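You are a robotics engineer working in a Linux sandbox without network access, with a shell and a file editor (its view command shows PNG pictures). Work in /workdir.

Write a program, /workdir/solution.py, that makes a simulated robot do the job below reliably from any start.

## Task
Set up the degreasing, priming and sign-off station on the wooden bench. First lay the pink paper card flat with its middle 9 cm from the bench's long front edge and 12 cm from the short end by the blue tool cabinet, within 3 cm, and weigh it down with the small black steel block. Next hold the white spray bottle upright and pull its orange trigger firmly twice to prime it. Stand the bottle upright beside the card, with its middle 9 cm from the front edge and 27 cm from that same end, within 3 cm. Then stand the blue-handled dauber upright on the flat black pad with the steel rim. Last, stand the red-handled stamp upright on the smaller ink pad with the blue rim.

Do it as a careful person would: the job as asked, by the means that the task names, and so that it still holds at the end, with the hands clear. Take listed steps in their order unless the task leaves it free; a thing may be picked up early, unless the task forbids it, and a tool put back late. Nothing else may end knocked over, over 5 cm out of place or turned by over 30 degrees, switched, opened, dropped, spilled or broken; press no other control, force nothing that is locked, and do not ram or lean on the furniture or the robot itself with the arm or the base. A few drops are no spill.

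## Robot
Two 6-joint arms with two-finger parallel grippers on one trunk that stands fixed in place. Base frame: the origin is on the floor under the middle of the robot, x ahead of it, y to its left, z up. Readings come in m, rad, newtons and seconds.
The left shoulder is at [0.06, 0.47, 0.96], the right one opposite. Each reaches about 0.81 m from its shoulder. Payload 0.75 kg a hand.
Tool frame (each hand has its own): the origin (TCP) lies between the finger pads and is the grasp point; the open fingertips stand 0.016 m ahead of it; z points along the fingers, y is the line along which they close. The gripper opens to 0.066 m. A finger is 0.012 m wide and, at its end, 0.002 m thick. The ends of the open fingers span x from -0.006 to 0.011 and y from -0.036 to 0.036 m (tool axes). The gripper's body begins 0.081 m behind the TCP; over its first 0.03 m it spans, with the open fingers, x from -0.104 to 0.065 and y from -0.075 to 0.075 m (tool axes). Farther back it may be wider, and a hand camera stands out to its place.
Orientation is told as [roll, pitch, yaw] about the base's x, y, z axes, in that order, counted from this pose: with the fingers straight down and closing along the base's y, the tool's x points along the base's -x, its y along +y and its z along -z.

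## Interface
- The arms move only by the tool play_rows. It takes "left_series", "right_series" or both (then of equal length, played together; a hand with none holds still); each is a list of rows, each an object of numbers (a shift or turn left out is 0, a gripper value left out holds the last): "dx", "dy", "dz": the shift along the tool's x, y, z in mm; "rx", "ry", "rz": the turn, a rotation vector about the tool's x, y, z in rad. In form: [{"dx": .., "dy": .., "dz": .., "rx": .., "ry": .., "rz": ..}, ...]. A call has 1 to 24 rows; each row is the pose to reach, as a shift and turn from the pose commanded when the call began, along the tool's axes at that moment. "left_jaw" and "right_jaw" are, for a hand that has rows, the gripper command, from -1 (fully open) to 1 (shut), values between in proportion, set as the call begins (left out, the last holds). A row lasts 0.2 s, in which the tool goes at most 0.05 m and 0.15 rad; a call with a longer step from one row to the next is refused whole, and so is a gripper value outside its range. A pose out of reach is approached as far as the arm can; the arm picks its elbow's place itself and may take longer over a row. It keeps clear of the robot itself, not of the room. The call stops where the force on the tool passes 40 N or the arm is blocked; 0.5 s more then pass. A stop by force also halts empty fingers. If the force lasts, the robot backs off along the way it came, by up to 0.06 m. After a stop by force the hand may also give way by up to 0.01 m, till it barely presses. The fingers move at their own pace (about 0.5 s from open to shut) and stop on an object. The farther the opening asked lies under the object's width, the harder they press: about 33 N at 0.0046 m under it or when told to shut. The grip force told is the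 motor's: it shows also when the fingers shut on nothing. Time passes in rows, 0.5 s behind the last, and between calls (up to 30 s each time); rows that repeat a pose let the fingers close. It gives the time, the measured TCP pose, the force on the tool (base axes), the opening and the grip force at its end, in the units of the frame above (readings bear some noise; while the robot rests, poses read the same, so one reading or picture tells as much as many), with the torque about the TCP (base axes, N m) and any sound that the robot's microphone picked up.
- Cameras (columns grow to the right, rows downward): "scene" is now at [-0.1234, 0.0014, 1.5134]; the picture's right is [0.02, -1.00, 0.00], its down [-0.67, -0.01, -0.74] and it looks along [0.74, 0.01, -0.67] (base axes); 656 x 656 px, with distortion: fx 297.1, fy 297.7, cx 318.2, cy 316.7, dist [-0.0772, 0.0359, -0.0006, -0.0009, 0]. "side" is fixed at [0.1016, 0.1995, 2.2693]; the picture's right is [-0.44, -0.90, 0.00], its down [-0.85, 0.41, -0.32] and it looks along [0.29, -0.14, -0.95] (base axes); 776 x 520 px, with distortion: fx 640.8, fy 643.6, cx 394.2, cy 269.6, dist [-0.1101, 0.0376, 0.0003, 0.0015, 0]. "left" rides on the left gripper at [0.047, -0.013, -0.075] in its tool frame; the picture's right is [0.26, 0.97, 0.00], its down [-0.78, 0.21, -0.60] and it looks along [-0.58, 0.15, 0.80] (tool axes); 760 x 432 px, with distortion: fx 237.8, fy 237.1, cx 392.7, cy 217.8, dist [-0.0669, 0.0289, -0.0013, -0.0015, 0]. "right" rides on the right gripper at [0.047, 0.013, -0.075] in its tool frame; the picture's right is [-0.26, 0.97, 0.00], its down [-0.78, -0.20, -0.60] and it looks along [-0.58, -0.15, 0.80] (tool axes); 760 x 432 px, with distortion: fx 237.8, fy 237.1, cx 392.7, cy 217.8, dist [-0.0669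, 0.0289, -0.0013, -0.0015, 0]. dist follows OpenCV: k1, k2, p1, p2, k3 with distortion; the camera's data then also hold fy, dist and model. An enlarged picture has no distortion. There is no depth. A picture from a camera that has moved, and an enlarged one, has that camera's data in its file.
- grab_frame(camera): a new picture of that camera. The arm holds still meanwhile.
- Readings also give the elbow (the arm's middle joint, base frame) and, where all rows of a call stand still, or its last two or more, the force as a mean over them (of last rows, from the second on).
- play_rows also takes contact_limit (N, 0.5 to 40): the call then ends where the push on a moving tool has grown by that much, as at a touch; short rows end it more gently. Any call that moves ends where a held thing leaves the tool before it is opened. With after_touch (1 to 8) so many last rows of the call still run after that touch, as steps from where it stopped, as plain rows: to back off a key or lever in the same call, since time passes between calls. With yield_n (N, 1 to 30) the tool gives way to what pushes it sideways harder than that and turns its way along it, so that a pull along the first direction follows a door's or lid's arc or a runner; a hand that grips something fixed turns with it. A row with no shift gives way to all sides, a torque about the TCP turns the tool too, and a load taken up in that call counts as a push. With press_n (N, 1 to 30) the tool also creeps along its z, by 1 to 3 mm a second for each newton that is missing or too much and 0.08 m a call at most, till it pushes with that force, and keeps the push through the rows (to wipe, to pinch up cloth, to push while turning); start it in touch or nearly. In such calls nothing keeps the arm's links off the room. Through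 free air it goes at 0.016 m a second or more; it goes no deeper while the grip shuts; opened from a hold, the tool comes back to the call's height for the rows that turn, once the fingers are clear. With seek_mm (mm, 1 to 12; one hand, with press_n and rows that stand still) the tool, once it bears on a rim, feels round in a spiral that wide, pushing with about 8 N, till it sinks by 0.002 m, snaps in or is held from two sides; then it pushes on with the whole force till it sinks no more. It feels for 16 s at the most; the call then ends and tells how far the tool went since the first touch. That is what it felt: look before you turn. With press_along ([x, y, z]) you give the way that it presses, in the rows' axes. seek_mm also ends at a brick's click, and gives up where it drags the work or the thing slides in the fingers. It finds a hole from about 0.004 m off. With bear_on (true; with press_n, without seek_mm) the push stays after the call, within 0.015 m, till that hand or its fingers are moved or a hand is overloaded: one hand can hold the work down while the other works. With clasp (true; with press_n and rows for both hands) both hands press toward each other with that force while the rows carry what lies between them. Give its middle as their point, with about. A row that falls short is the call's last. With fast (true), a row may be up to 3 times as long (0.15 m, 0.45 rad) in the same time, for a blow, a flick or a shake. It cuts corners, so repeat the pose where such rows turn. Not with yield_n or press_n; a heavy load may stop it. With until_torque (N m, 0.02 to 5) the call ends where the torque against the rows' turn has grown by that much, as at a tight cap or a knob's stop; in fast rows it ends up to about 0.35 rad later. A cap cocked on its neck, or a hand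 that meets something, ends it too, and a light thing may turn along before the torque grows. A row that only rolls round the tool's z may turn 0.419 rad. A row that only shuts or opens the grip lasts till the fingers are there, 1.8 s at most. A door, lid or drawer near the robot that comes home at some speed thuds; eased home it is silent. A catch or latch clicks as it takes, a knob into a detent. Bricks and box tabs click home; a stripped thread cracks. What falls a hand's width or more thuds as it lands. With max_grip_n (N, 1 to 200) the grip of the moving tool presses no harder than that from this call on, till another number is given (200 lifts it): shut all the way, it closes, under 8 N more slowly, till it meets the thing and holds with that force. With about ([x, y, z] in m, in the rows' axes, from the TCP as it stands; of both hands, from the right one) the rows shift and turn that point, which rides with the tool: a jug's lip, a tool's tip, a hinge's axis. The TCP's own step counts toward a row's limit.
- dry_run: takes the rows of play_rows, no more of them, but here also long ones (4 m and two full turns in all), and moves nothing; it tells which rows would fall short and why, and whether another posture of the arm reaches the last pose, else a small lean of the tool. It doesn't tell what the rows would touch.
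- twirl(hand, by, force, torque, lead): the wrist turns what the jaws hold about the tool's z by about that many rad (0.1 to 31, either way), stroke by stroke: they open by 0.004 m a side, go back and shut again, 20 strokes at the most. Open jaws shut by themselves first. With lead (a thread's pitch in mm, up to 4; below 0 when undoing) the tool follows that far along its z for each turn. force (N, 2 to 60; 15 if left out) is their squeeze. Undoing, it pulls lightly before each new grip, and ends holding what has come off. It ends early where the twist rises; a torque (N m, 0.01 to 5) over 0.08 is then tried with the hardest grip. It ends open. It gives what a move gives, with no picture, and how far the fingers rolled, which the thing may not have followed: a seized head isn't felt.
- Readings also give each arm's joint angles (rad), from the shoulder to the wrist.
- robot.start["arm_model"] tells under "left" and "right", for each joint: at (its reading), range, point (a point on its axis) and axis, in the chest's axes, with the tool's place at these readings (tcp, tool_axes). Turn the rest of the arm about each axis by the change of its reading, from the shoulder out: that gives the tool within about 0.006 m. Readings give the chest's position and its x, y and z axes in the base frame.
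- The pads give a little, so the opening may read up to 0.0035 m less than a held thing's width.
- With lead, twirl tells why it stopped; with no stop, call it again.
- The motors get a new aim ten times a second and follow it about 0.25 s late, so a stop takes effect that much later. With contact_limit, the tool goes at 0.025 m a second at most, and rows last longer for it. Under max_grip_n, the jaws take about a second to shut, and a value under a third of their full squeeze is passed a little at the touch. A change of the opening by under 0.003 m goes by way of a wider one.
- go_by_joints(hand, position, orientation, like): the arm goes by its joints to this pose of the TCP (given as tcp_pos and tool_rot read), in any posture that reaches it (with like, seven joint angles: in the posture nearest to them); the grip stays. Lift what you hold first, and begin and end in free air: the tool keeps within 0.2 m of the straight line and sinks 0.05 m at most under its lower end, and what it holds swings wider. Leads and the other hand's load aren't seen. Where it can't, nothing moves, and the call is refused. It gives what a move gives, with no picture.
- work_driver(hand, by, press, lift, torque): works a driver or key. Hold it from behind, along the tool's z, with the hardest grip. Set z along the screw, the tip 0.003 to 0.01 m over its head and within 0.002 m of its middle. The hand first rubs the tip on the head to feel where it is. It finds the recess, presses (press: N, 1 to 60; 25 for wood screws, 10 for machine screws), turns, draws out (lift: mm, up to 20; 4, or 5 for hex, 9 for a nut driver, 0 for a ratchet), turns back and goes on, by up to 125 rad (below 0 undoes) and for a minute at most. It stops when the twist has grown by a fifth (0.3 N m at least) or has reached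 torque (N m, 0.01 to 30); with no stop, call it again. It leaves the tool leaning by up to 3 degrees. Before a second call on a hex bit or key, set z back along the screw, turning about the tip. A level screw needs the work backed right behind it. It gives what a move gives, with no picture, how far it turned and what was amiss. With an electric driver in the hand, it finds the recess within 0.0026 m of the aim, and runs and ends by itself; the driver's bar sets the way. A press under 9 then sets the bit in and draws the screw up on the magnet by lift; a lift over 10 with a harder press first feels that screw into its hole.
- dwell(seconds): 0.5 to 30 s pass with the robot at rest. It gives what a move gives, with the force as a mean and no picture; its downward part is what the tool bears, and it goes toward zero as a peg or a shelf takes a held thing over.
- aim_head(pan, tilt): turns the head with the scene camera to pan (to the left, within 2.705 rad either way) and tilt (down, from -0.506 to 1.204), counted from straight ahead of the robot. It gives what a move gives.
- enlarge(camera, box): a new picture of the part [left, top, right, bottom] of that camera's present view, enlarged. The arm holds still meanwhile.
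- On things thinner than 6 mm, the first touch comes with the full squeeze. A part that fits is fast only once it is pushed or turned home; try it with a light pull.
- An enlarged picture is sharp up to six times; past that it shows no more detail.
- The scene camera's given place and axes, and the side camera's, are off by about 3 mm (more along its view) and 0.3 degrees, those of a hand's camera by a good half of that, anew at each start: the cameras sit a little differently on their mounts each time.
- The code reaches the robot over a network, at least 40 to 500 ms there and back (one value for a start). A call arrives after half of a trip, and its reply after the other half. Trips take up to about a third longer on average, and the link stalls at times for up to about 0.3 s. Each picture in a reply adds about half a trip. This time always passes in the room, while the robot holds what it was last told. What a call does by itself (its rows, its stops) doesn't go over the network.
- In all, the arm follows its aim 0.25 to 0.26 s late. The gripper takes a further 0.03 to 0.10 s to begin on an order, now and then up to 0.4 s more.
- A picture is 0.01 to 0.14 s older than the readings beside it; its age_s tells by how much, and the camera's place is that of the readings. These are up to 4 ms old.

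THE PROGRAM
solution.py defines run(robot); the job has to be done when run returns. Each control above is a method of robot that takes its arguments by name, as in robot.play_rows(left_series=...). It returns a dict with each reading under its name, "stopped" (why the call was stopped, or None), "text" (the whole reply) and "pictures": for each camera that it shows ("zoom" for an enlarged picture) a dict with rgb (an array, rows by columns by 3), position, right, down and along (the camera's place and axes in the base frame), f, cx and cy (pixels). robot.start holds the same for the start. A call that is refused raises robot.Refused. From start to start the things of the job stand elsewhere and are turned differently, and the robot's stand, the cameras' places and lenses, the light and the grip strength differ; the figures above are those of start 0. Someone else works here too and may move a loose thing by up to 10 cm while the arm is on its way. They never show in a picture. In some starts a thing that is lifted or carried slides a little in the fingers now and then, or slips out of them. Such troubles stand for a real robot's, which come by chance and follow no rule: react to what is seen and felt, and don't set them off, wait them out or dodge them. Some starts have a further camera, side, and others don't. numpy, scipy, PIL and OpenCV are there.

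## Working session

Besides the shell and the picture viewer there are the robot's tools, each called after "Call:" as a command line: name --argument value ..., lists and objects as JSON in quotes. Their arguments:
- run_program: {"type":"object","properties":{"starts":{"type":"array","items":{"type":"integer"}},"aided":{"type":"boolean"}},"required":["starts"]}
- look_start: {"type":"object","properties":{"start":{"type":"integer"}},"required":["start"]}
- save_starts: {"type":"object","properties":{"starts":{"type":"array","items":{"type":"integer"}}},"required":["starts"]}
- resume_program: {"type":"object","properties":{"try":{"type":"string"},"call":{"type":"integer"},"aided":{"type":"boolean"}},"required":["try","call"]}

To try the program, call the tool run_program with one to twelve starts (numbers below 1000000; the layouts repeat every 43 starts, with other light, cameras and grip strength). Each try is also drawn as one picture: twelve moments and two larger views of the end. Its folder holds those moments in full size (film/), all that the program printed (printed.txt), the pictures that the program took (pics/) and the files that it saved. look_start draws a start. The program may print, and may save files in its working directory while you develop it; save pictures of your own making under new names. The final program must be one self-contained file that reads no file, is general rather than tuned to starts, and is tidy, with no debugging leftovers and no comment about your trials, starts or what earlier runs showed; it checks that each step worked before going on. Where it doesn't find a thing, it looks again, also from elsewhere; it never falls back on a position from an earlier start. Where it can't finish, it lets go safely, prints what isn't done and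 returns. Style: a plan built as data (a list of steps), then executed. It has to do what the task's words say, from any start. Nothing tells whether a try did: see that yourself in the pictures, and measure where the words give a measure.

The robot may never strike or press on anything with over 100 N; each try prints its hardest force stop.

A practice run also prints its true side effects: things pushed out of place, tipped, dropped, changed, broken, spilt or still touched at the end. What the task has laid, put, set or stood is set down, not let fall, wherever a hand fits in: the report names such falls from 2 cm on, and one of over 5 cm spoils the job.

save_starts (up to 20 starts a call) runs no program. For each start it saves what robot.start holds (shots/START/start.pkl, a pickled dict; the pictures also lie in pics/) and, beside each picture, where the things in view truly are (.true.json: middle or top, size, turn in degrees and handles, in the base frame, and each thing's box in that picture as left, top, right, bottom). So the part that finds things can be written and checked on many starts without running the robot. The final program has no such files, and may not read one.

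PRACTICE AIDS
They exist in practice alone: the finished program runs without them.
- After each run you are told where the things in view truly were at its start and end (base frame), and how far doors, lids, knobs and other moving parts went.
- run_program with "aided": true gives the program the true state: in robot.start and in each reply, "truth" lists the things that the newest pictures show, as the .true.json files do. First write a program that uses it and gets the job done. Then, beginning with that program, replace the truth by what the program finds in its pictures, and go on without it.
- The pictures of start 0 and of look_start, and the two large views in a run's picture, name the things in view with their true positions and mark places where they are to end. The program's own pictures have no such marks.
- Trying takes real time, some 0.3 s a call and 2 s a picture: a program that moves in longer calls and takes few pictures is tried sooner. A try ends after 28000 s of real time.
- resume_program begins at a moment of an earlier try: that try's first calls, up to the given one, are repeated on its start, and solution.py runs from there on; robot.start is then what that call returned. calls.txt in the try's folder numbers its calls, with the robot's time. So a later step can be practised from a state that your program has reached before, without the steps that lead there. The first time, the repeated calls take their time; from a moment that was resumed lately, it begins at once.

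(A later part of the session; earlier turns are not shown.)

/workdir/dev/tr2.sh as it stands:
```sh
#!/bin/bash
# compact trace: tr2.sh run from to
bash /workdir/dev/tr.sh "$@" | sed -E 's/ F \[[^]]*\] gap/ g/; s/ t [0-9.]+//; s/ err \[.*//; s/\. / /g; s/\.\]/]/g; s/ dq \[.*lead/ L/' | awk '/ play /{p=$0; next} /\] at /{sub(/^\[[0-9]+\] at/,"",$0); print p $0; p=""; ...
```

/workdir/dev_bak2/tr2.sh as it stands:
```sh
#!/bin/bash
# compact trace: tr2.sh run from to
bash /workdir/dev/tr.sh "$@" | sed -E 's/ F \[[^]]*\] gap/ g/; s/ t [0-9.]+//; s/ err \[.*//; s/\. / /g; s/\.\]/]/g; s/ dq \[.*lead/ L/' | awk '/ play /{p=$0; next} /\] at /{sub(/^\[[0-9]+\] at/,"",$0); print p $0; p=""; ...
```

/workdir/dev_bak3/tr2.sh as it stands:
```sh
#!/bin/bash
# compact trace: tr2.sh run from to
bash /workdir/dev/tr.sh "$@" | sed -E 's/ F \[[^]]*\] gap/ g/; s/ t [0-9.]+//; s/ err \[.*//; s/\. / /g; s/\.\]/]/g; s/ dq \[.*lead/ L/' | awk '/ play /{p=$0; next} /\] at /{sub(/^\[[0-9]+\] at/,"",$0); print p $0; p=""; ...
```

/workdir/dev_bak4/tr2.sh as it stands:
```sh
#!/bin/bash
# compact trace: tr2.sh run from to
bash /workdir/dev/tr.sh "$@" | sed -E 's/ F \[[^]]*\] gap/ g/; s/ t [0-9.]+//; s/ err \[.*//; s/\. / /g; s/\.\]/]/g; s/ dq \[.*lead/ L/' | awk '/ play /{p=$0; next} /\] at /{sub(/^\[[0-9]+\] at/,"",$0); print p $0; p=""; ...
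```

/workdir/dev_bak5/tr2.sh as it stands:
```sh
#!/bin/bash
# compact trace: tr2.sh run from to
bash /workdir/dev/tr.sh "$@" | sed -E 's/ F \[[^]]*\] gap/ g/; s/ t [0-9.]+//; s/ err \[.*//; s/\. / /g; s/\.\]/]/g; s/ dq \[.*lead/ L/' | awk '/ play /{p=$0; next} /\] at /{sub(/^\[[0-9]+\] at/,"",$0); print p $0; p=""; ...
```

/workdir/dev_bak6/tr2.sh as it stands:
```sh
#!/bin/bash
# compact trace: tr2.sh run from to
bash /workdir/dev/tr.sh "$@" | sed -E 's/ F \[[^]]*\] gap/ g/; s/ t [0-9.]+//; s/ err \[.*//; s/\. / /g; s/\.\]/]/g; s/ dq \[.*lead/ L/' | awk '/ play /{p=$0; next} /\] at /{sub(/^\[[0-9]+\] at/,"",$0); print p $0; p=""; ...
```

Call:
run_program --starts '[137,246,131,124,84,159,219,90,87,187]' --aided true

```text
start 137: the program ran to its end; ended at 295 s after 212 calls; force stops 0; side effects: none; picture: runs/062_start137/film.png
truly, at the start (base frame, m): index card middle [0.567, -0.18, 0.901], turned -180.0 degrees; fitting bench top top [0.83, 0.75, 0.9], turned -90.0 degrees; setting block middle [0.53, -0.42, 0.912], turned -180.0 degrees; spray bottle middle [0.522, -0.082, 1.035], turned 90.0 degrees; spray bottle trigger middle [0.522, -0.118, 1.125], turned to -0.0 degrees (shut 0.0, open 20.0); primer dauber middle [0.544, 0.274, 0.942], turned 59.0 degrees; primer pad middle [0.572, 0.152, 0.909], turned -117.0 degrees; rubber stamp middle [0.565, -0.301, 0.939], turned 125.0 degrees; ink pad middle [0.733, -0.234, 0.907], turned -83.0 degrees; plastic cup middle [0.6, 0.46, 0.95], turned -180.0 degrees; kitchen scale tare button middle [0.564, 0.625, 0.919], slid to -0.0 (shut 0.0, open 0.002); kitchen scale middle [0.65, 0.68, 0.909], turned -90.0 degrees; adhesive nozzle middle [0.74, 0.405, 0.93], turned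 -180.0 degrees; adhesive nozzle middle [0.77, 0.485, 0.93], turned -180.0 degrees
truly, at the end (base frame, m): index card middle [0.569, -0.329, 0.901], turned -175.0 degrees; fitting bench top top [0.83, 0.75, 0.9], turned -90.0 degrees; setting block middle [0.569, -0.33, 0.915], turned -176.0 degrees; spray bottle middle [0.569, -0.181, 1.035], turned 90.0 degrees; spray bottle trigger middle [0.569, -0.218, 1.125], turned to -0.0 degrees (shut 0.0, open 20.0); primer dauber middle [0.568, 0.149, 0.961], turned 62.0 degrees; primer pad middle [0.572, 0.152, 0.909], turned -117.0 degrees; rubber stamp middle [0.735, -0.234, 0.953], turned 118.0 degrees; ink pad middle [0.733, -0.234, 0.907], turned -83.0 degrees; kitchen scale tare button middle [0.564, 0.625, 0.919], slid to -0.0 (shut 0.0, open 0.002); plastic cup middle [0.6, 0.46, 0.95], turned -180.0 degrees
truly, parts that move: spray bottle trigger turns from 0 (shut) to 20 (open) degrees: -0 at the start, -0 to 20 on the way, -0 at the end; kitchen scale tare button slides from 0 (shut) to 2 (open) mm: -0 at the start, -0 to -0 on the way, -0 at the end; warming oven heat dial turns from 0 (shut) to 270 (open) degrees: -0 at the start, -0 to -0 on the way, -0 at the end; warming oven door turns from 0 (shut) to 110 (open) degrees: 0 at the start, 0 to 0 on the way, 0 at the end; right fitting bench drawer slides from 0 (shut) to 465 (open) mm: 0 at the start, 0 to 0 on the way, 0 at the end
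Planning anew: the card is not where it was.
All steps are done.
STAMP d-8 t45 g22.9 | h207 dyaw 0 t0 | l slant 20 g32.4 | 0/13.9@10(24) | 0/19.1@11(25) | 0/20.0@14(27) | 0/20.0@15(24) | saw 0 true 0 g32.4 | 0/12.9@10(23) | 0/17.3@12(24) | 0/20.0@14(25) | 0/20.0@15(26) | saw 2 true 0 g32.4 | down: h207 z15 t0 | h194 dyaw 0 t1 | r slant 172 g28.0 | down: h195 z27 t1 | STAMP d-8 t60 g22.8

start 246: the program ran to its end; ended at 332 s after 255 calls; force stops 0; side effects: none; picture: runs/062_start246/film.png
truly, at the start (base frame, m): index card middle [0.43, -0.243, 0.901], turned -180.0 degrees; fitting bench top top [0.73, 0.75, 0.9], turned -90.0 degrees; setting block middle [0.419, -0.429, 0.912], turned -149.0 degrees; spray bottle middle [0.404, -0.086, 1.035], turned 90.0 degrees; spray bottle trigger middle [0.404, -0.122, 1.125], turned to -0.0 degrees (shut 0.0, open 20.0); primer dauber middle [0.442, 0.313, 0.942], turned -180.0 degrees; primer pad middle [0.492, 0.078, 0.909], turned -43.0 degrees; rubber stamp middle [0.527, -0.38, 0.939], turned 61.0 degrees; ink pad middle [0.616, -0.198, 0.907], turned 54.0 degrees; plastic cup middle [0.5, 0.46, 0.95], turned -180.0 degrees; kitchen scale tare button middle [0.464, 0.625, 0.919], slid to -0.0 (shut 0.0, open 0.002); adhesive nozzle middle [0.64, 0.405, 0.93], turned -180.0 degrees; kitchen scale middle [0.55, 0.68, 0.909], turned -90.0 degrees; adhesive nozzle middle [0.67, 0.485, 0.93], turned -180.0 degrees; sponge middle [0.7, 0.3, 0.916]; adhesive nozzle middle [0.745, 0.43, 0.93], turned -180.0 degrees
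truly, at the end (base frame, m): index card middle [0.46, -0.306, 0.901], turned 178.0 degrees; fitting bench top top [0.73, 0.75, 0.9], turned -90.0 degrees; setting block middle [0.463, -0.305, 0.915], turned -121.0 degrees; spray bottle middle [0.461, -0.181, 1.035], turned 89.0 degrees; spray bottle trigger middle [0.46, -0.217, 1.125], turned to -0.0 degrees (shut 0.0, open 20.0); primer dauber middle [0.488, 0.076, 0.961], turned 131.0 degrees; primer pad middle [0.492, 0.078, 0.909], turned -43.0 degrees; rubber stamp middle [0.618, -0.198, 0.953], turned 62.0 degrees; ink pad middle [0.617, -0.198, 0.907], turned 54.0 degrees; kitchen scale tare button middle [0.464, 0.625, 0.919], slid to -0.0 (shut 0.0, open 0.002); plastic cup middle [0.5, 0.46, 0.95], turned -180.0 degrees; kitchen scale middle [0.55, 0.68, 0.909], turned -90.0 degrees
truly, parts that move: spray bottle trigger turns from 0 (shut) to 20 (open) degrees: -0 at the start, -0 to 20 on the way, -0 at the end; kitchen scale tare button slides from 0 (shut) to 2 (open) mm: -0 at the start, -0 to -0 on the way, -0 at the end; warming oven door turns from 0 (shut) to 110 (open) degrees: 0 at the start, 0 to 0 on the way, 0 at the end; warming oven heat dial turns from 0 (shut) to 270 (open) degrees: -0 at the start, -0 to -0 on the way, -0 at the end; right fitting bench drawer slides from 0 (shut) to 465 (open) mm: 0 at the start, 0 to 0 on the way, 0 at the end
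All steps are done.
STAMP d-8 t45 g22.9 | h208 dyaw 1 t1 | l slant 0 g30.3 | 5/19.0@9(21) | 6/20.0@13(24) | 6/20.0@16(27) | saw 6 true 5 g29.4 | 5/16.7@12(21) | 5/20.0@14(23) | 5/20.0@16(24) | saw 6 true 5 g29.4 | down: h213 z14 t5 | h201 dyaw 1 t3 | r slant 179 g30.1 | down: h202 z22 t2 | STAMP d-8 t38 g22.6

start 131: the program ran to its end; ended at 262 s after 206 calls; force stops 0; side effects: none; picture: runs/062_start131/film.png
truly, at the start (base frame, m): index card middle [0.427, -0.094, 0.901], turned 180.0 degrees; fitting bench top top [0.73, 0.95, 0.9], turned -90.0 degrees; setting block middle [0.43, -0.22, 0.912], turned 180.0 degrees; spray bottle middle [0.446, 0.175, 1.035], turned 90.0 degrees; spray bottle trigger middle [0.446, 0.139, 1.125], turned to -0.0 degrees (shut 0.0, open 20.0); primer dauber middle [0.42, 0.398, 0.942], turned 171.0 degrees; primer pad middle [0.478, 0.306, 0.909], turned 89.0 degrees; rubber stamp middle [0.666, -0.221, 0.939], turned 128.0 degrees; ink pad middle [0.63, 0.02, 0.907], turned -25.0 degrees; measuring jug middle [0.68, 0.34, 0.972], turned 20.0 degrees; warming oven door middle [0.711, -0.034, 1.215], turned to 0.0 degrees (shut 0.0, open 110.0)
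truly, at the end (base frame, m): index card middle [0.459, -0.138, 0.901], turned 178.0 degrees; fitting bench top top [0.73, 0.95, 0.9], turned -90.0 degrees; setting block middle [0.463, -0.14, 0.915], turned 180.0 degrees; spray bottle middle [0.469, 0.015, 1.035], turned 86.0 degrees; spray bottle trigger middle [0.466, -0.021, 1.125], turned to -0.0 degrees (shut 0.0, open 20.0); primer dauber middle [0.477, 0.304, 0.961], turned 101.0 degrees; primer pad middle [0.478, 0.306, 0.909], turned 89.0 degrees; rubber stamp middle [0.638, 0.014, 0.953], turned 138.0 degrees; ink pad middle [0.63, 0.02, 0.907], turned -25.0 degrees; plastic cup middle [0.5, 0.66, 0.95], turned 180.0 degrees; kitchen scale tare button middle [0.464, 0.825, 0.919], slid to -0.0 (shut 0.0, open 0.002); adhesive nozzle middle [0.64, 0.605, 0.93], turned 180.0 degrees
truly, parts that move: spray bottle trigger turns from 0 (shut) to 20 (open) degrees: -0 at the start, -0 to 20 on the way, -0 at the end; warming oven door turns from 0 (shut) to 110 (open) degrees: 0 at the start, 0 to 0 on the way, 0 at the end; kitchen scale tare button slides from 0 (shut) to 2 (open) mm: -0 at the start, -0 to -0 on the way, -0 at the end; right fitting bench drawer slides from 0 (shut) to 465 (open) mm: 0 at the start, 0 to 0 on the way, 0 at the end; warming oven heat dial turns from 0 (shut) to 270 (open) degrees: -0 at the start, -0 to -0 on the way, -0 at the end
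Planning anew: the card is not where it was.
All steps are done.
h193 dyaw 0 t0 | l slant 14 g29.3 | down: h194 z25 t1 | h207 dyaw 0 t0 | l slant 10 g32.2 | 1/17.4@10(28) | 1/20.0@11(32) | 1/20.0@13(36) | 3/20.0@14(38) | saw 2 true 3 g32.2 | 3/16.3@10(29) | 3/20.0@14(32) | 5/20.0@15(32) | saw 4 true 5 g32.2 | down: h211 z16 t5 | h196 dyaw 0 t0 | l slant 0 g29.1 | down: h196 z28 t1 | STAMP d2 t66 g26.1

start 124: the program ran to its end; ended at 253 s after 199 calls; force stops 0; side effects: none; picture: runs/062_start124/film.png
truly, at the start (base frame, m): index card middle [0.509, -0.088, 0.901], turned 180.0 degrees; fitting bench top top [0.78, 0.85, 0.9], turned -90.0 degrees; setting block middle [0.48, -0.32, 0.912], turned 180.0 degrees; spray bottle middle [0.505, 0.026, 1.035], turned 90.0 degrees; spray bottle trigger middle [0.505, -0.01, 1.125], turned to -0.0 degrees (shut 0.0, open 20.0); primer dauber middle [0.487, 0.31, 0.942], turned -64.0 degrees; primer pad middle [0.513, 0.168, 0.909], turned 114.0 degrees; rubber stamp middle [0.566, -0.299, 0.939], turned -94.0 degrees; ink pad middle [0.542, -0.2, 0.907], turned 17.0 degrees
truly, at the end (base frame, m): index card middle [0.506, -0.221, 0.901], turned -179.0 degrees; fitting bench top top [0.78, 0.85, 0.9], turned -90.0 degrees; setting block middle [0.509, -0.219, 0.915], turned -178.0 degrees; spray bottle middle [0.508, -0.074, 1.035], turned 98.0 degrees; spray bottle trigger middle [0.513, -0.111, 1.125], turned to -0.0 degrees (shut 0.0, open 20.0); primer dauber middle [0.512, 0.164, 0.961], turned -67.0 degrees; primer pad middle [0.513, 0.168, 0.909], turned 114.0 degrees; rubber stamp middle [0.628, -0.184, 0.953], turned -134.0 degrees; ink pad middle [0.63,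 -0.183, 0.907], turned 17.0 degrees; plastic cup middle [0.55, 0.56, 0.95], turned 180.0 degrees; kitchen scale tare button middle [0.514, 0.725, 0.919], slid to -0.0 (shut 0.0, open 0.002)
truly, parts that move: spray bottle trigger turns from 0 (shut) to 20 (open) degrees: -0 at the start, -0 to 20 on the way, -0 at the end; kitchen scale tare button slides from 0 (shut) to 2 (open) mm: -0 at the start, -0 to -0 on the way, -0 at the end; warming oven heat dial turns from 0 (shut) to 270 (open) degrees: -0 at the start, -0 to -0 on the way, -0 at the end; warming oven door turns from 0 (shut) to 110 (open) degrees: 0 at the start, 0 to 0 on the way, 0 at the end; right fitting bench drawer slides from 0 (shut) to 465 (open) mm: 0 at the start, 0 to 0 on the way, 0 at the end
Planning anew: the ink pad is not where it was.
All steps are done.
h211 dyaw -2 t1 | l slant 0 g28.6 | 1/12.3@7(27) | 1/18.8@8(28) | 1/20.0@11(31) | 1/20.0@13(32) | 1/20.0@15(33) | saw 0 true 1 g28.8 | 1/13.6@6(27) | 1/19.6@8(29) | 1/20.0@11(30) | 1/20.0@13(34) | 1/20.0@15(34) | saw 0 true 1 g28.8 | down: h212 z15 t1 | h193 dyaw 0 t0 | l slant 20 g27.6 | down: h193 z28 t0 | dauber slid 24 true 20 t9 g17.1 | dauber slid 24 true 20 t9 g17.0 | dauber slid 24 true 21 t9 g17.0 | dauber slid 24 true 21 t9 g17.0 | STAMP d-8 t38 g21.7

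start 84: the program ran to its end; ended at 278 s after 220 calls; force stops 0; side effects: none; picture: runs/062_start84/film.png
truly, at the start (base frame, m): index card middle [0.4, -0.13, 0.901], turned 180.0 degrees; fitting bench top top [0.68, 0.85, 0.9], turned -90.0 degrees; setting block middle [0.38, -0.32, 0.912], turned 180.0 degrees; spray bottle middle [0.431, -0.031, 1.035], turned 90.0 degrees; spray bottle trigger middle [0.431, -0.067, 1.125], turned to -0.0 degrees (shut 0.0, open 20.0); primer dauber middle [0.386, 0.412, 0.942], turned -12.0 degrees; primer pad middle [0.423, 0.217, 0.909], turned 17.0 degrees; rubber stamp middle [0.518, -0.256, 0.939], turned 114.0 degrees; ink pad middle [0.421, -0.221, 0.907], turned -168.0 degrees; warming oven door middle [0.661, -0.134, 1.215], turned to 0.0 degrees (shut 0.0, open 110.0); warming oven heat dial middle [0.644, -0.24, 0.972], turned to -0.0 degrees (shut 0.0, open 270.0); measuring jug middle [0.63, 0.24, 0.972], turned 20.0 degrees
truly, at the end (base frame, m): index card middle [0.421, -0.247, 0.901], turned -180.0 degrees; fitting bench top top [0.68, 0.85, 0.9], turned -90.0 degrees; setting block middle [0.422, -0.265, 0.915], turned -180.0 degrees; spray bottle middle [0.417, -0.082, 1.035], turned 90.0 degrees; spray bottle trigger middle [0.417, -0.119, 1.125], turned to -0.0 degrees (shut 0.0, open 20.0); primer dauber middle [0.423, 0.218, 0.961], turned 1.0 degrees; primer pad middle [0.423, 0.217, 0.909], turned 17.0 degrees; rubber stamp middle [0.426, -0.178, 0.954], turned 170.0 degrees; ink pad middle [0.427, -0.182, 0.908], turned -179.0 degrees; plastic cup middle [0.45, 0.56, 0.95], turned 180.0 degrees; kitchen scale tare button middle [0.414, 0.725, 0.919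], slid to -0.0 (shut 0.0, open 0.002); adhesive nozzle middle [0.59, 0.505, 0.93], turned 180.0 degrees; kitchen scale middle [0.5, 0.78, 0.909], turned -90.0 degrees; adhesive nozzle middle [0.62, 0.585, 0.93], turned 180.0 degrees
truly, parts that move: spray bottle trigger turns from 0 (shut) to 20 (open) degrees: -0 at the start, -0 to 20 on the way, -0 at the end; warming oven door turns from 0 (shut) to 110 (open) degrees: 0 at the start, 0 to 0 on the way, 0 at the end; warming oven heat dial turns from 0 (shut) to 270 (open) degrees: -0 at the start, -0 to -0 on the way, -0 at the end; kitchen scale tare button slides from 0 (shut) to 2 (open) mm: -0 at the start, -0 to -0 on the way, -0 at the end; right fitting bench drawer slides from 0 (shut) to 465 (open) mm: 0 at the start, 0 to 0 on the way, 0 at the end
All steps are done.
h207 dyaw 0 t0 | l slant 0 g32.3 | 0/20.0@11(20) | 0/20.0@15(26) | saw 0 true 0 g32.3 | 0/20.0@10(21) | 0/20.0@14(27) | saw 0 true 0 g32.3 | down: h208 z17 t0 | h193 dyaw 0 t0 | l slant 1 g28.8 | down: h194 z32 t1 | STAMP d-8 t30 g23.3

start 159: the program ran to its end; ended at 273 s after 175 calls; force stops 0; side effects: none; picture: runs/062_start159/film.png
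truly, at the start (base frame, m): index card middle [0.385, -0.146, 0.901], turned -180.0 degrees; fitting bench top top [0.68, 0.85, 0.9], turned -90.0 degrees; setting block middle [0.389, -0.336, 0.912], turned 173.0 degrees; spray bottle middle [0.37, -0.028, 1.035], turned 90.0 degrees; spray bottle trigger middle [0.37, -0.064, 1.125], turned to -0.0 degrees (shut 0.0, open 20.0); primer dauber middle [0.372, 0.323, 0.942], turned 106.0 degrees; primer pad middle [0.373, 0.152, 0.909], turned 99.0 degrees; rubber stamp middle [0.594, -0.323, 0.939], turned -176.0 degrees; ink pad middle [0.622, -0.18, 0.907], turned 85.0 degrees; plastic cup middle [0.45, 0.56, 0.95], turned -180.0 degrees; adhesive nozzle middle [0.59, 0.505, 0.93], turned -180.0 degrees; adhesive nozzle middle [0.62, 0.585, 0.93], turned -180.0 degrees; kitchen scale tare button middle [0.414, 0.725, 0.919], slid to -0.0 (shut 0.0, open 0.002); sponge middle [0.65, 0.4, 0.916]; measuring jug middle [0.63, 0.24, 0.972], turned 20.0 degrees; adhesive nozzle middle [0.695, 0.53, 0.93], turned -180.0 degrees
truly, at the end (base frame, m): index card middle [0.403, -0.24, 0.901], turned 176.0 degrees; fitting bench top top [0.68, 0.85, 0.9], turned -90.0 degrees; setting block middle [0.406, -0.239, 0.915], turned 146.0 degrees; spray bottle middle [0.422, -0.082, 1.035], turned 100.0 degrees; spray bottle trigger middle [0.428, -0.118, 1.125], turned to -0.0 degrees (shut 0.0, open 20.0); primer dauber middle [0.372, 0.15, 0.961], turned 102.0 degrees; primer pad middle [0.373, 0.152, 0.909], turned 99.0 degrees; rubber stamp middle [0.615, -0.18, 0.953], turned -167.0 degrees; ink pad middle [0.623, -0.18, 0.907], turned 85.0 degrees; plastic cup middle [0.45, 0.56, 0.95], turned -180.0 degrees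; kitchen scale tare button middle [0.414, 0.725, 0.919], slid to -0.0 (shut 0.0, open 0.002); adhesive nozzle middle [0.59, 0.505, 0.93], turned -180.0 degrees; kitchen scale middle [0.5, 0.78, 0.909], turned -90.0 degrees; adhesive nozzle middle [0.62, 0.585, 0.93], turned -180.0 degrees
truly, parts that move: spray bottle trigger turns from 0 (shut) to 20 (open) degrees: -0 at the start, -0 to 20 on the way, -0 at the end; kitchen scale tare button slides from 0 (shut) to 2 (open) mm: -0 at the start, -0 to -0 on the way, -0 at the end; warming oven door turns from 0 (shut) to 110 (open) degrees: 0 at the start, 0 to 0 on the way, 0 at the end; warming oven heat dial turns from 0 (shut) to 270 (open) degrees: -0 at the start, -0 to -0 on the way, -0 at the end; right fitting bench drawer slides from 0 (shut) to 465 (open) mm: 0 at the start, 0 to 0 on the way, 0 at the end
Planning anew: the card is not where it was.
All steps are done.
h207 dyaw 0 t0 | l slant 21 g32.2 | 0/18.9@10(21) | 0/20.0@14(26) | saw 0 true 0 g32.2 | 0/19.5@9(21) | 0/20.0@14(26) | 0/20.0@16(27) | saw 0 true 0 g32.2 | down: h207 z17 t0 | h193 dyaw 0 t0 | l slant 0 g28.6 | down: h193 z27 t1 | STAMP d-8 t52 g23.0

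start 219: the program ran to its end; ended at 468 s after 298 calls; force stops 1, the hardest at 40 N; side effects: none; picture: runs/062_start219/film.png
truly, at the start (base frame, m): index card middle [0.498, -0.083, 0.901], turned 180.0 degrees; fitting bench top top [0.78, 0.85, 0.9], turned -90.0 degrees; setting block middle [0.48, -0.32, 0.912], turned 180.0 degrees; spray bottle middle [0.549, 0.03, 1.035], turned 90.0 degrees; spray bottle trigger middle [0.549, -0.006, 1.125], turned to -0.0 degrees (shut 0.0, open 20.0); primer dauber middle [0.477, 0.299, 0.942], turned -64.0 degrees; primer pad middle [0.56, 0.226, 0.909], turned -93.0 degrees; rubber stamp middle [0.721, -0.313, 0.939], turned -128.0 degrees; ink pad middle [0.548, -0.237, 0.907], turned -78.0 degrees; plastic cup middle [0.55, 0.56, 0.95], turned 180.0 degrees; kitchen scale tare button middle [0.514, 0.725, 0.919], slid to -0.0 (shut 0.0, open 0.002); adhesive nozzle middle [0.69, 0.505, 0.93], turned 180.0 degrees; adhesive nozzle middle [0.72, 0.585, 0.93], turned 180.0 degrees; sponge middle [0.75, 0.4, 0.916]; measuring jug middle [0.73, 0.24, 0.972], turned 20.0 degrees; kitchen scale middle [0.6, 0.78, 0.909], turned -90.0 degrees
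truly, at the end (base frame, m): index card middle [0.503, -0.23, 0.901], turned -180.0 degrees; fitting bench top top [0.78, 0.85, 0.9], turned -90.0 degrees; setting block middle [0.489, -0.23, 0.915], turned 120.0 degrees; spray bottle middle [0.511, -0.075, 1.035], turned 88.0 degrees; spray bottle trigger middle [0.509, -0.112, 1.125], turned to -0.0 degrees (shut 0.0, open 20.0); primer dauber middle [0.559, 0.224, 0.961], turned -95.0 degrees; primer pad middle [0.56, 0.226, 0.909], turned -93.0 degrees; rubber stamp middle [0.595, -0.233, 0.954], turned -91.0 degrees; ink pad middle [0.59, -0.234, 0.908], turned -88.0 degrees; plastic cup middle [0.55, 0.56, 0.95], turned 180.0 degrees; kitchen scale tare button middle [0.514, 0.725, 0.919], slid to -0.0 (shut 0.0, open 0.002)
truly, parts that move: spray bottle trigger turns from 0 (shut) to 20 (open) degrees: -0 at the start, -0 to 20 on the way, -0 at the end; kitchen scale tare button slides from 0 (shut) to 2 (open) mm: -0 at the start, -0 to -0 on the way, -0 at the end; warming oven door turns from 0 (shut) to 110 (open) degrees: 0 at the start, 0 to 0 on the way, 0 at the end; warming oven heat dial turns from 0 (shut) to 270 (open) degrees: -0 at the start, -0 to -0 on the way, -0 at the end; right fitting bench drawer slides from 0 (shut) to 465 (open) mm: 0 at the start, 0 to 0 on the way, 0 at the end
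Setback: the bottle has slid down in the fingers.
Setback: the right arm was stopped: stopped in row 2 (right hand): the force on the tool passed its limit at 40 N (the readings are from after the stop); the commanded pose is now the measured one.
All steps are done.
h194 dyaw 0 t0 | l slant 20 g28.9 | down: h195 z25 t0 | h221 dyaw -1 t7 | l slant 20 g32.0 | down: h221 z6 t7 | h206 dyaw 0 t1 | l slant 10 g32.2 | 1/11.7@9(26) | 1/17.6@10(29) | 2/20.0@12(30) | 5/20.0@12(30) | 6/20.0@13(32) | 6/20.0@14(32) | 7/20.0@15(34) | saw 6 true 6 g29.5 | 6/8.5@7(23) | 6/14.4@8(26) | 6/20.0@10(29) | 6/20.0@12(31) | 6/20.0@13(33) | 6/20.0@15(34) | saw 6 true 6 g29.5 | down: h213 z18 t6 | h194 dyaw 0 t0 | l slant 20 g28.6 | down: h193 z25 t1 | STAMP d-8 t60 g52.4 | STAMP d-8 t52 g22.8

start 90: the program ran to its end; ended at 340 s after 251 calls; force stops 0; side effects: none; picture: runs/062_start90/film.png
truly, at the start (base frame, m): index card middle [0.498, -0.083, 0.901], turned -180.0 degrees; fitting bench top top [0.78, 0.85, 0.9], turned -90.0 degrees; setting block middle [0.48, -0.32, 0.912], turned -180.0 degrees; spray bottle middle [0.549, 0.03, 1.035], turned 90.0 degrees; spray bottle trigger middle [0.549, -0.006, 1.125], turned to -0.0 degrees (shut 0.0, open 20.0); primer dauber middle [0.477, 0.299, 0.942], turned -64.0 degrees; primer pad middle [0.56, 0.226, 0.909], turned -93.0 degrees; rubber stamp middle [0.721, -0.313, 0.939], turned -128.0 degrees; ink pad middle [0.548, -0.237, 0.907], turned -78.0 degrees
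truly, at the end (base frame, m): index card middle [0.502, -0.229, 0.901], turned 180.0 degrees; fitting bench top top [0.78, 0.85, 0.9], turned -90.0 degrees; setting block middle [0.489, -0.23, 0.915], turned 120.0 degrees; spray bottle middle [0.513, -0.072, 1.035], turned 96.0 degrees; spray bottle trigger middle [0.517, -0.108, 1.125], turned to -0.0 degrees (shut 0.0, open 20.0); primer dauber middle [0.557, 0.221, 0.961], turned -98.0 degrees; primer pad middle [0.56, 0.226, 0.909], turned -93.0 degrees; rubber stamp middle [0.592, -0.234, 0.954], turned -91.0 degrees; ink pad middle [0.591, -0.236, 0.908], turned -89.0 degrees; plastic cup middle [0.55, 0.56, 0.95], turned -180.0 degrees; kitchen scale tare button middle [0.514, 0.725, 0.919], slid to -0.0 (shut 0.0, open 0.002)
truly, parts that move: spray bottle trigger turns from 0 (shut) to 20 (open) degrees: -0 at the start, -0 to 20 on the way, -0 at the end; kitchen scale tare button slides from 0 (shut) to 2 (open) mm: -0 at the start, -0 to -0 on the way, -0 at the end; warming oven door turns from 0 (shut) to 110 (open) degrees: 0 at the start, 0 to 0 on the way, 0 at the end; warming oven heat dial turns from 0 (shut) to 270 (open) degrees: -0 at the start, -0 to -0 on the way, -0 at the end; right fitting bench drawer slides from 0 (shut) to 465 (open) mm: 0 at the start, 0 to 0 on the way, 0 at the end
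All steps are done.
h194 dyaw 0 t0 | l slant 20 g28.6 | down: h195 z23 t0 | h207 dyaw 0 t0 | l slant 20 g32.7 | 0/16.6@7(24) | 0/20.0@11(26) | 0/20.0@12(28) | 0/20.0@14(31) | saw 0 true 0 g32.7 | 0/15.9@9(24) | 0/20.0@11(26) | 0/20.0@13(28) | 0/20.0@15(31) | saw 0 true 0 g32.7 | down: h208 z18 t0 | h194 dyaw 0 t1 | l slant 20 g28.7 | down: h193 z24 t1 | STAMP d-8 t52 g22.8

start 87: the program ran to its end; ended at 259 s after 200 calls; force stops 0; side effects: none; picture: runs/062_start87/film.png
truly, at the start (base frame, m): index card middle [0.453, -0.12, 0.901], turned -180.0 degrees; fitting bench top top [0.73, 0.8, 0.9], turned -90.0 degrees; setting block middle [0.468, -0.384, 0.912], turned 99.0 degrees; spray bottle middle [0.42, 0.026, 1.035], turned 90.0 degrees; spray bottle trigger middle [0.42, -0.01, 1.125], turned to -0.0 degrees (shut 0.0, open 20.0); primer dauber middle [0.415, 0.284, 0.942], turned -39.0 degrees; primer pad middle [0.425, 0.164, 0.909], turned 166.0 degrees; rubber stamp middle [0.541, -0.332, 0.939], turned -132.0 degrees; ink pad middle [0.641, -0.298, 0.907], turned 49.0 degrees; plastic cup middle [0.5, 0.51, 0.95], turned -180.0 degrees; kitchen scale tare button middle [0.464, 0.675, 0.919], slid to -0.0 (shut 0.0, open 0.002); adhesive nozzle middle [0.64, 0.455, 0.93], turned -180.0 degrees; adhesive nozzle middle [0.67, 0.535, 0.93], turned -180.0 degrees; kitchen scale middle [0.55, 0.73, 0.909], turned -90.0 degrees; sponge middle [0.7, 0.35, 0.916]; adhesive nozzle middle [0.745, 0.48, 0.93], turned -180.0 degrees
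truly, at the end (base frame, m): index card middle [0.463, -0.274, 0.901], turned 179.0 degrees; fitting bench top top [0.73, 0.8, 0.9], turned -90.0 degrees; setting block middle [0.464, -0.274, 0.915], turned -92.0 degrees; spray bottle middle [0.464, -0.124, 1.035], turned 101.0 degrees; spray bottle trigger middle [0.471, -0.16, 1.125], turned to -0.0 degrees (shut 0.0, open 20.0); primer dauber middle [0.425, 0.165, 0.961], turned -13.0 degrees; primer pad middle [0.425, 0.164, 0.909], turned 166.0 degrees; rubber stamp middle [0.638, -0.29, 0.953], turned -121.0 degrees; ink pad middle [0.642, -0.298, 0.907], turned 49.0 degrees; plastic cup middle [0.5, 0.51, 0.95], turned -180.0 degrees; kitchen scale tare button middle [0.464, 0.675, 0.919], slid to -0.0 (shut 0.0, open 0.002); kitchen scale middle [0.55, 0.73, 0.909], turned -90.0 degrees; adhesive nozzle middle [0.64, 0.455, 0.93], turned -180.0 degrees
truly, parts that move: spray bottle trigger turns from 0 (shut) to 20 (open) degrees: -0 at the start, -0 to 20 on the way, -0 at the end; kitchen scale tare button slides from 0 (shut) to 2 (open) mm: -0 at the start, -0 to -0 on the way, -0 at the end; warming oven door turns from 0 (shut) to 110 (open) degrees: 0 at the start, 0 to 0 on the way, 0 at the end; warming oven heat dial turns from 0 (shut) to 270 (open) degrees: -0 at the start, -0 to -0 on the way, -0 at the end; right fitting bench drawer slides from 0 (shut) to 465 (open) mm: 0 at the start, 0 to 0 on the way, 0 at the end
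All steps are done.
h210 dyaw 0 t1 | l slant 20 g32.6 | 1/20.0@9(25) | 1/20.0@13(30) | 2/20.0@15(32) | saw 2 true 2 g32.6 | 2/20.0@9(25) | 2/20.0@13(29) | 2/20.0@15(31) | saw 2 true 2 g32.6 | down: h212 z28 t2 | h191 dyaw 1 t1 | l slant 10 g29.2 | down: h191 z24 t0 | STAMP d-8 t45 g22.4

start 187: the program ran to its end; ended at 413 s after 303 calls; force stops 0; side effects: none; picture: runs/062_start187/film.png
truly, at the start (base frame, m): index card middle [0.476, -0.173, 0.901], turned -180.0 degrees; fitting bench top top [0.78, 0.8, 0.9], turned -90.0 degrees; setting block middle [0.461, -0.386, 0.912], turned 176.0 degrees; spray bottle middle [0.505, -0.059, 1.035], turned 90.0 degrees; spray bottle trigger middle [0.505, -0.095, 1.125], turned to -0.0 degrees (shut 0.0, open 20.0); primer dauber middle [0.535, 0.388, 0.942], turned -134.0 degrees; primer pad middle [0.529, 0.276, 0.909], turned 117.0 degrees; rubber stamp middle [0.579, -0.267, 0.939], turned 56.0 degrees; ink pad middle [0.689, -0.165, 0.907], turned 39.0 degrees
truly, at the end (base frame, m): index card middle [0.521, -0.279, 0.901], turned 180.0 degrees; fitting bench top top [0.78, 0.8, 0.9], turned -90.0 degrees; setting block middle [0.517, -0.277, 0.915], turned 179.0 degrees; spray bottle middle [0.49, 0.066, 1.035], turned 88.0 degrees; spray bottle trigger middle [0.489, 0.029, 1.125], turned to -0.0 degrees (shut 0.0, open 20.0); primer dauber middle [0.535, 0.388, 0.942], turned -134.0 degrees; primer pad middle [0.529, 0.276, 0.909], turned 117.0 degrees; rubber stamp middle [0.634, -0.338, 0.939], turned 62.0 degrees; ink pad middle [0.689, -0.165, 0.907], turned 39.0 degrees; plastic cup middle [0.55, 0.51, 0.95], turned -180.0 degrees; kitchen scale tare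 button middle [0.514, 0.675, 0.919], slid to -0.0 (shut 0.0, open 0.002)
truly, parts that move: spray bottle trigger turns from 0 (shut) to 20 (open) degrees: -0 at the start, -0 to -0 on the way, -0 at the end; kitchen scale tare button slides from 0 (shut) to 2 (open) mm: -0 at the start, -0 to -0 on the way, -0 at the end; warming oven heat dial turns from 0 (shut) to 270 (open) degrees: -0 at the start, -0 to -0 on the way, -0 at the end; warming oven door turns from 0 (shut) to 110 (open) degrees: 0 at the start, 0 to 0 on the way, 0 at the end; right fitting bench drawer slides from 0 (shut) to 465 (open) mm: 0 at the start, 0 to 0 on the way, 0 at the end
Setback: the bottle has slid down in the fingers.
Planning anew: the bottle is not where it was.
Setback: no way was found to move the bottle.
Planning anew: the bottle is not where it was.
Planning anew: the bottle is not where it was.
Planning anew: the bottle is not where it was.
Setback: no way was found to move the bottle.
Planning anew: the bottle is not where it was.
Planning anew: the bottle is not where it was.
Setback: the trigger is not to be seen.
Planning anew: the bottle is not where it was.
Planning anew: the bottle is not where it was.
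Setback: the right arm cannot go straight there.
Planning anew: the bottle is not where it was.
Setback: the right arm cannot go straight there.
Planning anew: the bottle is not where it was.
Planning anew: the bottle is not where it was.
Setback: no way was found to move the bottle.
Planning anew: the bottle is not where it was.
Setback: no way was found to move the bottle.
Stopping: there were too many setbacks.
Not done: hold the bottle upright and pull its trigger twice; stand the bottle beside the card; stand the dauber on the primer pad; stand the stamp on the ink pad.
STAMP d-8 t45 g22.8 | h225 dyaw -3 t10 | l slant 20 g33.2 | down: h226 z1 t10 | h194 dyaw -2 t0 | r slant 20 g28.5 | down: h194 z27 t0 | h207 dyaw 1 t0 | r slant 14 g32.2 | down: h207 z23 t1 | h198 dyaw 0 t1 | r slant 1 g27.9 | down: h198 z26 t1
```

```bash
cd /workdir; r=062_start187; n=$(grep -n "slid down" runs/$r/trace.txt | head -1 | sed -E 's/.*\[([0-9]+)\].*/\1/'); bash dev/tr2.sh $r $((n-10)) $((n+50)) | grep -v ' look ' | cut -c1-135 | head -60; echo ======; r=062_start219; n=$(grep -n "passed its limit" runs/$r/trace.txt | head -1 | sed -E 's/^[0-9]+:\[([0-9]+)\].*/\1/'); bash dev/tr2.sh $r $((n-12)) $((n+3)) | cut -c1-135
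```

```text
[85] play l 2 g 0.0589 0.0  [492.4 -31.3 206.5] miss [-0.2 -0.9 1.5] [-0.4 0 -0] L [6 8 -1 -3 2 -4]
[86] hand bottle seen (0.85, 0.48) moved [0 0] -1 true [-3.1 4.3]
[87] play l 2 g 0.0589 0.0  [499.9 -49.7 203.7] miss [-0.3 0.2 -1.3] [0.2 -0.3 0] L [6 12 -18 -15 -6 14]
[89] play l 6 g 0.0332 33.0  [504.4 -56.2 221.5] miss [0.3 -3.6 -2.2] [0.1 0.5 -0.2] L [3 -24 -13 18 5 -18]
[92] play r 19 g 0.0655 0.1  [494.8 -175.9 221.5] miss [-10.1 20 -9] [-2.1 2.1 2.5] L [7 9 -8 7 -8 1]
[94] play r 2 g 0.0655 0.1  [504.4 -160.6 225.5] miss [-0.8 0.4 -2] [0.4 0.3 0] L [6 8 -17 -3 -10 -1]
[95] TROUBLE the bottle has slid down in the fingers
[96] play r 20 g 0.0655 0.0  [265.1 -535.1 247.7] miss [-2.2 -2.5 3.9] [0.5 -0.9 -0.2] L [34 -8 5 -34 -4 23]
[98] play l 6 g 0.0332 33.0  [502.3 -53.8 218.6] miss [-0.7 2.1 -0.1] [-0.5 0 0.1] L [5 -20 11 -12 1 0]
[99] play l 6 g 0.0332 32.8  [501.4 -54.5 218.7] miss [-1.6 1.4 6] [-0.5 -0.4 -0.1] L [4 6 7 0 -4 -20]
[101] play l 6 g 0.0452 0.1  [484.1 -7.1 221.6] miss [-3.1 4.1 3.1] [-0.2 -0.3 0.2] L [-1 -31 4 4 5 -10]
[102] head bottle gone (0.69, 0.69) moved [0 0] 0 true [-2.4 -36.1]
[102] search bottle head [534.5 -28 900] true (array([505., -25., 1036]), 6)
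[103] play l 5 g 0.0452 0.1  [462.9 48.4 224.2] miss [-0.6 -0.8 3.9] [-0.3 -0.2 0.1] L [-4 -26 7 -2 9 -8]
[104] play l 22 g 0.0452 0.2  [263.2 536.2 239.1] miss [-0.9 3.8 -3.6] [-0.9 0.7 0] L [33 -12 2 -34 5 23]
[108] head bottle seen (0.49, 0.74) moved [-18 7.6] 41 true [-4.4 2.6]
[108] STEP hold the bottle upright and pull its trigger twice
[108] choose bottle right head 73 tilt 80 top True turn 0 goal [86.6 379.6 0] lift 20.0 0.1
[111] play r 20 g 0.0583 0.2  [471.1 -124.5 218.9] miss [-8.2 14.1 -7.9] [-0.9 1.4 2] L [11 7 -12 3 -15 9]
[113] hand bottle seen (0.74, 0.71) moved [1.2 -0.3] -3 true [-3.6 2.7]
[114] play r 5 g 0.0583 0.1  [498.1 -73.5 215.9] miss [-1.2 2.6 0.6] [0 0.1 0] L [5 7 -9 4 -10 3]
[116] hand bottle seen (0.62, 0.7) moved [1.8 -0.4] 1 true [-3.9 1.9]
[117] play r 3 g 0.0583 0.0  [511.2 -46.8 206.6] miss [0.3 -0.3 -2.9] [-0.3 -0.1 -0.4] L [3 8 -18 -9 9 12]
[118] hand bottle seen (0.46, 0.57) moved [1.2 -0.1] -58 true [-2.7 1.8]
[118] TROUBLE the bottle is not where it was
[118] STEP hold the bottle upright and pull its trigger twice
[118] TROUBLE the trigger is out of reach
[118] TROUBLE the trigger is out of reach
[118] TROUBLE no way was found to move the bottle
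[118] choose bottle NONE [] 0.0
[118] choose bottle NONE ['stamp'] 0.0
[118] TROUBLE no way was found to move the bottle
[119] play r 5 g 0.0583 0.0  [495.3 -103.3 226.1] miss [-1.1 0.5 9.5] [0.5 -0.3 0.3] L [-3 -30 13 1 2 -14]
[120] play r 20 g 0.0583 0.2  [269 -535.4 236.8] miss [1.1 -2 -7] [1.3 0.4 0.6] L [33 -16 -5 -35 13 24]
[124] STEP hold the bottle upright and pull its trigger twice
[124] choose bottle right head 74 tilt 80 top True turn 0 goal [85.9 379.3 0] lift 20.0 0.1
[126] play r 20 g 0.0583 0.0  [466.8 -126.2 227.8] miss [-14.3 13.4 1] [-0.7 0.6 2.6] L [7 14 -15 5 -7 1]
[128] hand bottle seen (0.59, 0.8) moved [1.6 -0.5] -33 true [-3.1 1.7]
[128] TROUBLE the bottle is not where it was
[128] STEP hold the bottle upright and pull its trigger twice
[128] TROUBLE the trigger is out of reach
[128] TROUBLE the trigger is out of reach
[128] TROUBLE no way was found to move the bottle
[128] choose bottle right head 64 tilt 90 top True turn 14 goal [60 495 0] lift 24.0 0.1
[130] play r 4 g 0.0583 0.1  [463.5 -133.8 194.9] miss [1 -0.5 3.9] [-0.1 -0.4 0.2] L [10 -26 11 19 -6 -17]
[132] hand bottle seen (0.8, 0.73) moved [2.8 -1.1] -9 true [-2.3 1.4]
[132] TROUBLE the bottle is not where it was
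[132] STEP hold the bottle upright and pull its trigger twice
[132] TROUBLE the trigger is out of reach
[132] TROUBLE the trigger is out of reach
[132] TROUBLE no way was found to move the bottle
[132] choose bottle right head 67 tilt 90 top True turn 14 goal [60 395 0] lift 24.0 0.3
[134] play r 2 g 0.0583 0.1  [470.2 -135.2 186.9] miss [-0.1 1.6 -4.1] [-0 0.5 -0.3] L [-2 12 -11 -5 9 -1]
[136] hand bottle seen (0.84, 0.74) moved [2.2 -0.7] -8 true [-3.1 1.9]
[137] play r 6 g 0.0583 0.0  [495.2 -75.5 190.6] miss [-0.6 0.3 -0.4] [-0.1 -0.3 0.1] L [4 11 -12 -5 -2 6]
[139] hand bottle seen (0.82, 0.68) moved [2.2 -0.7] -4 true [-2.5 1.6]
[140] play r 3 g 0.0583 0.0  [513.5 -45.7 188.6] miss [3.1 0.4 -2.4] [-0.3 0.2 0.2] L [8 -1 3 10 4 -10]
[141] play r 2 g 0.0583 0.0  [508.7 -45.6 195.1] miss [-1.7 0.5 4.1] [0.5 -0.6 -0.4] L [3 -39 12 -1 -1 3]
[142] play r 2 g 0.0583 0.2  [509.6 -46.7 186.9] miss [-0.8 -0.6 -4.1] [-0.2 0.5 0.3] L [-1 4 -10 -6 -0 7]
[143] play r 2 g 0.0583 0.0  [512 -45.5 190.6] miss [1.5 0.6 -0.4] [-0.1 0.1 -0.1] L [5 -20 -2 9 -4 -8]
======
[255] play l 6 g 0.0401 0.0  [535.1 216.9 117.5] miss [-1.6 -0.5 3] [-0.5 0.1 -0.1] L [-1 -34 -9 9 -5 -6]
[256] look left fix [-0.7 0.3 0.5] [-0.1 0.1 0]
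[256] hand dauber seen (0.99, 0.59) moved [-1.2 -0.5] 22 true [3.2 -0.8]
[256] DONE True {'dauber': [129.0, 575.0], 'primer pad': [127.0, 575.0]}
[256] STEP stand the stamp on the ink pad
[256] choose stamp right head 33 tilt 60 top True turn 39 goal [161.5 115.1 13] lift 26.0 1.2
[256] choose stamp right head 33 tilt 60 top True turn 39 goal [161.5 115.1 13] lift 26.0 1.2
[258] play l 13 g 0.0401 0.0  [267.6 540.8 244.4] miss [-0.9 1.9 1] [0.5 -0.4 0.1] L [2 -2 1 -3 5 9]
[260] play r 22 g 0.0523 0.1  [664.8 -338.4 93.8] miss [-1.9 17.5 -5.6] [0.4 1 1.5] L [6 6 -9 -2 -17 5]
[261] look right fix [1 -2 -0.1] [0.3 0 -0.3]
[261] hand stamp seen (0.87, 0.98) moved [-0.9 1.4] 0 true [5.4 -1.7]
[262] play r 3 g 0.0523 0.1  [692.6 -337 79.8] miss [0.8 0.4 -1.6] [-0.1 0.2 -0.1] L [5 1 -6 -6 -15 -2]
[263] look right fix [-0.6 0.2 0.3] [-0.2 -0.1 0.2]
[263] hand stamp seen (0.87, 1.0) moved [-0.1 0.4] 3 true [5.2 -1.3]
[264] play r 3 g 0.0523 0.0  [715.1 -321.1 65.9] miss [-0.8 0.7 1] [0.1 -0.1 -0.1] L [3 6 -11 -9 -3 -1]
[265] look right fix [-0.3 0.4 -0.2] [-0.1 -0.1 0.1]
[265] hand stamp seen (0.92, 1.0) moved [-0.3 -0.1] -1 true [4.9 -1.5]
[266] play r 2 g 0.0524 0.1 stopped in row 2 (right hand): the force on the tool passed its limit at 40 N (the readings are from after 
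[266] TROUBLE the right arm was stopped: stopped in row 2 (right hand): the force on the tool passed its limit at 40 N (the readings ar
[267] play r 6 g 0.0509 0.1  [685.9 -343 90.7] miss [-0.4 -0.3 3.7] [0.1 -0.5 0] L [-2 -28 6 -3 4 4]
[268] play r 22 g 0.0509 0.0  [269.9 -535.4 243.2] miss [-4.3 0.6 -2.1] [0.3 -0.9 -1.1] L [8 18 -18 -20 16 -8]
```

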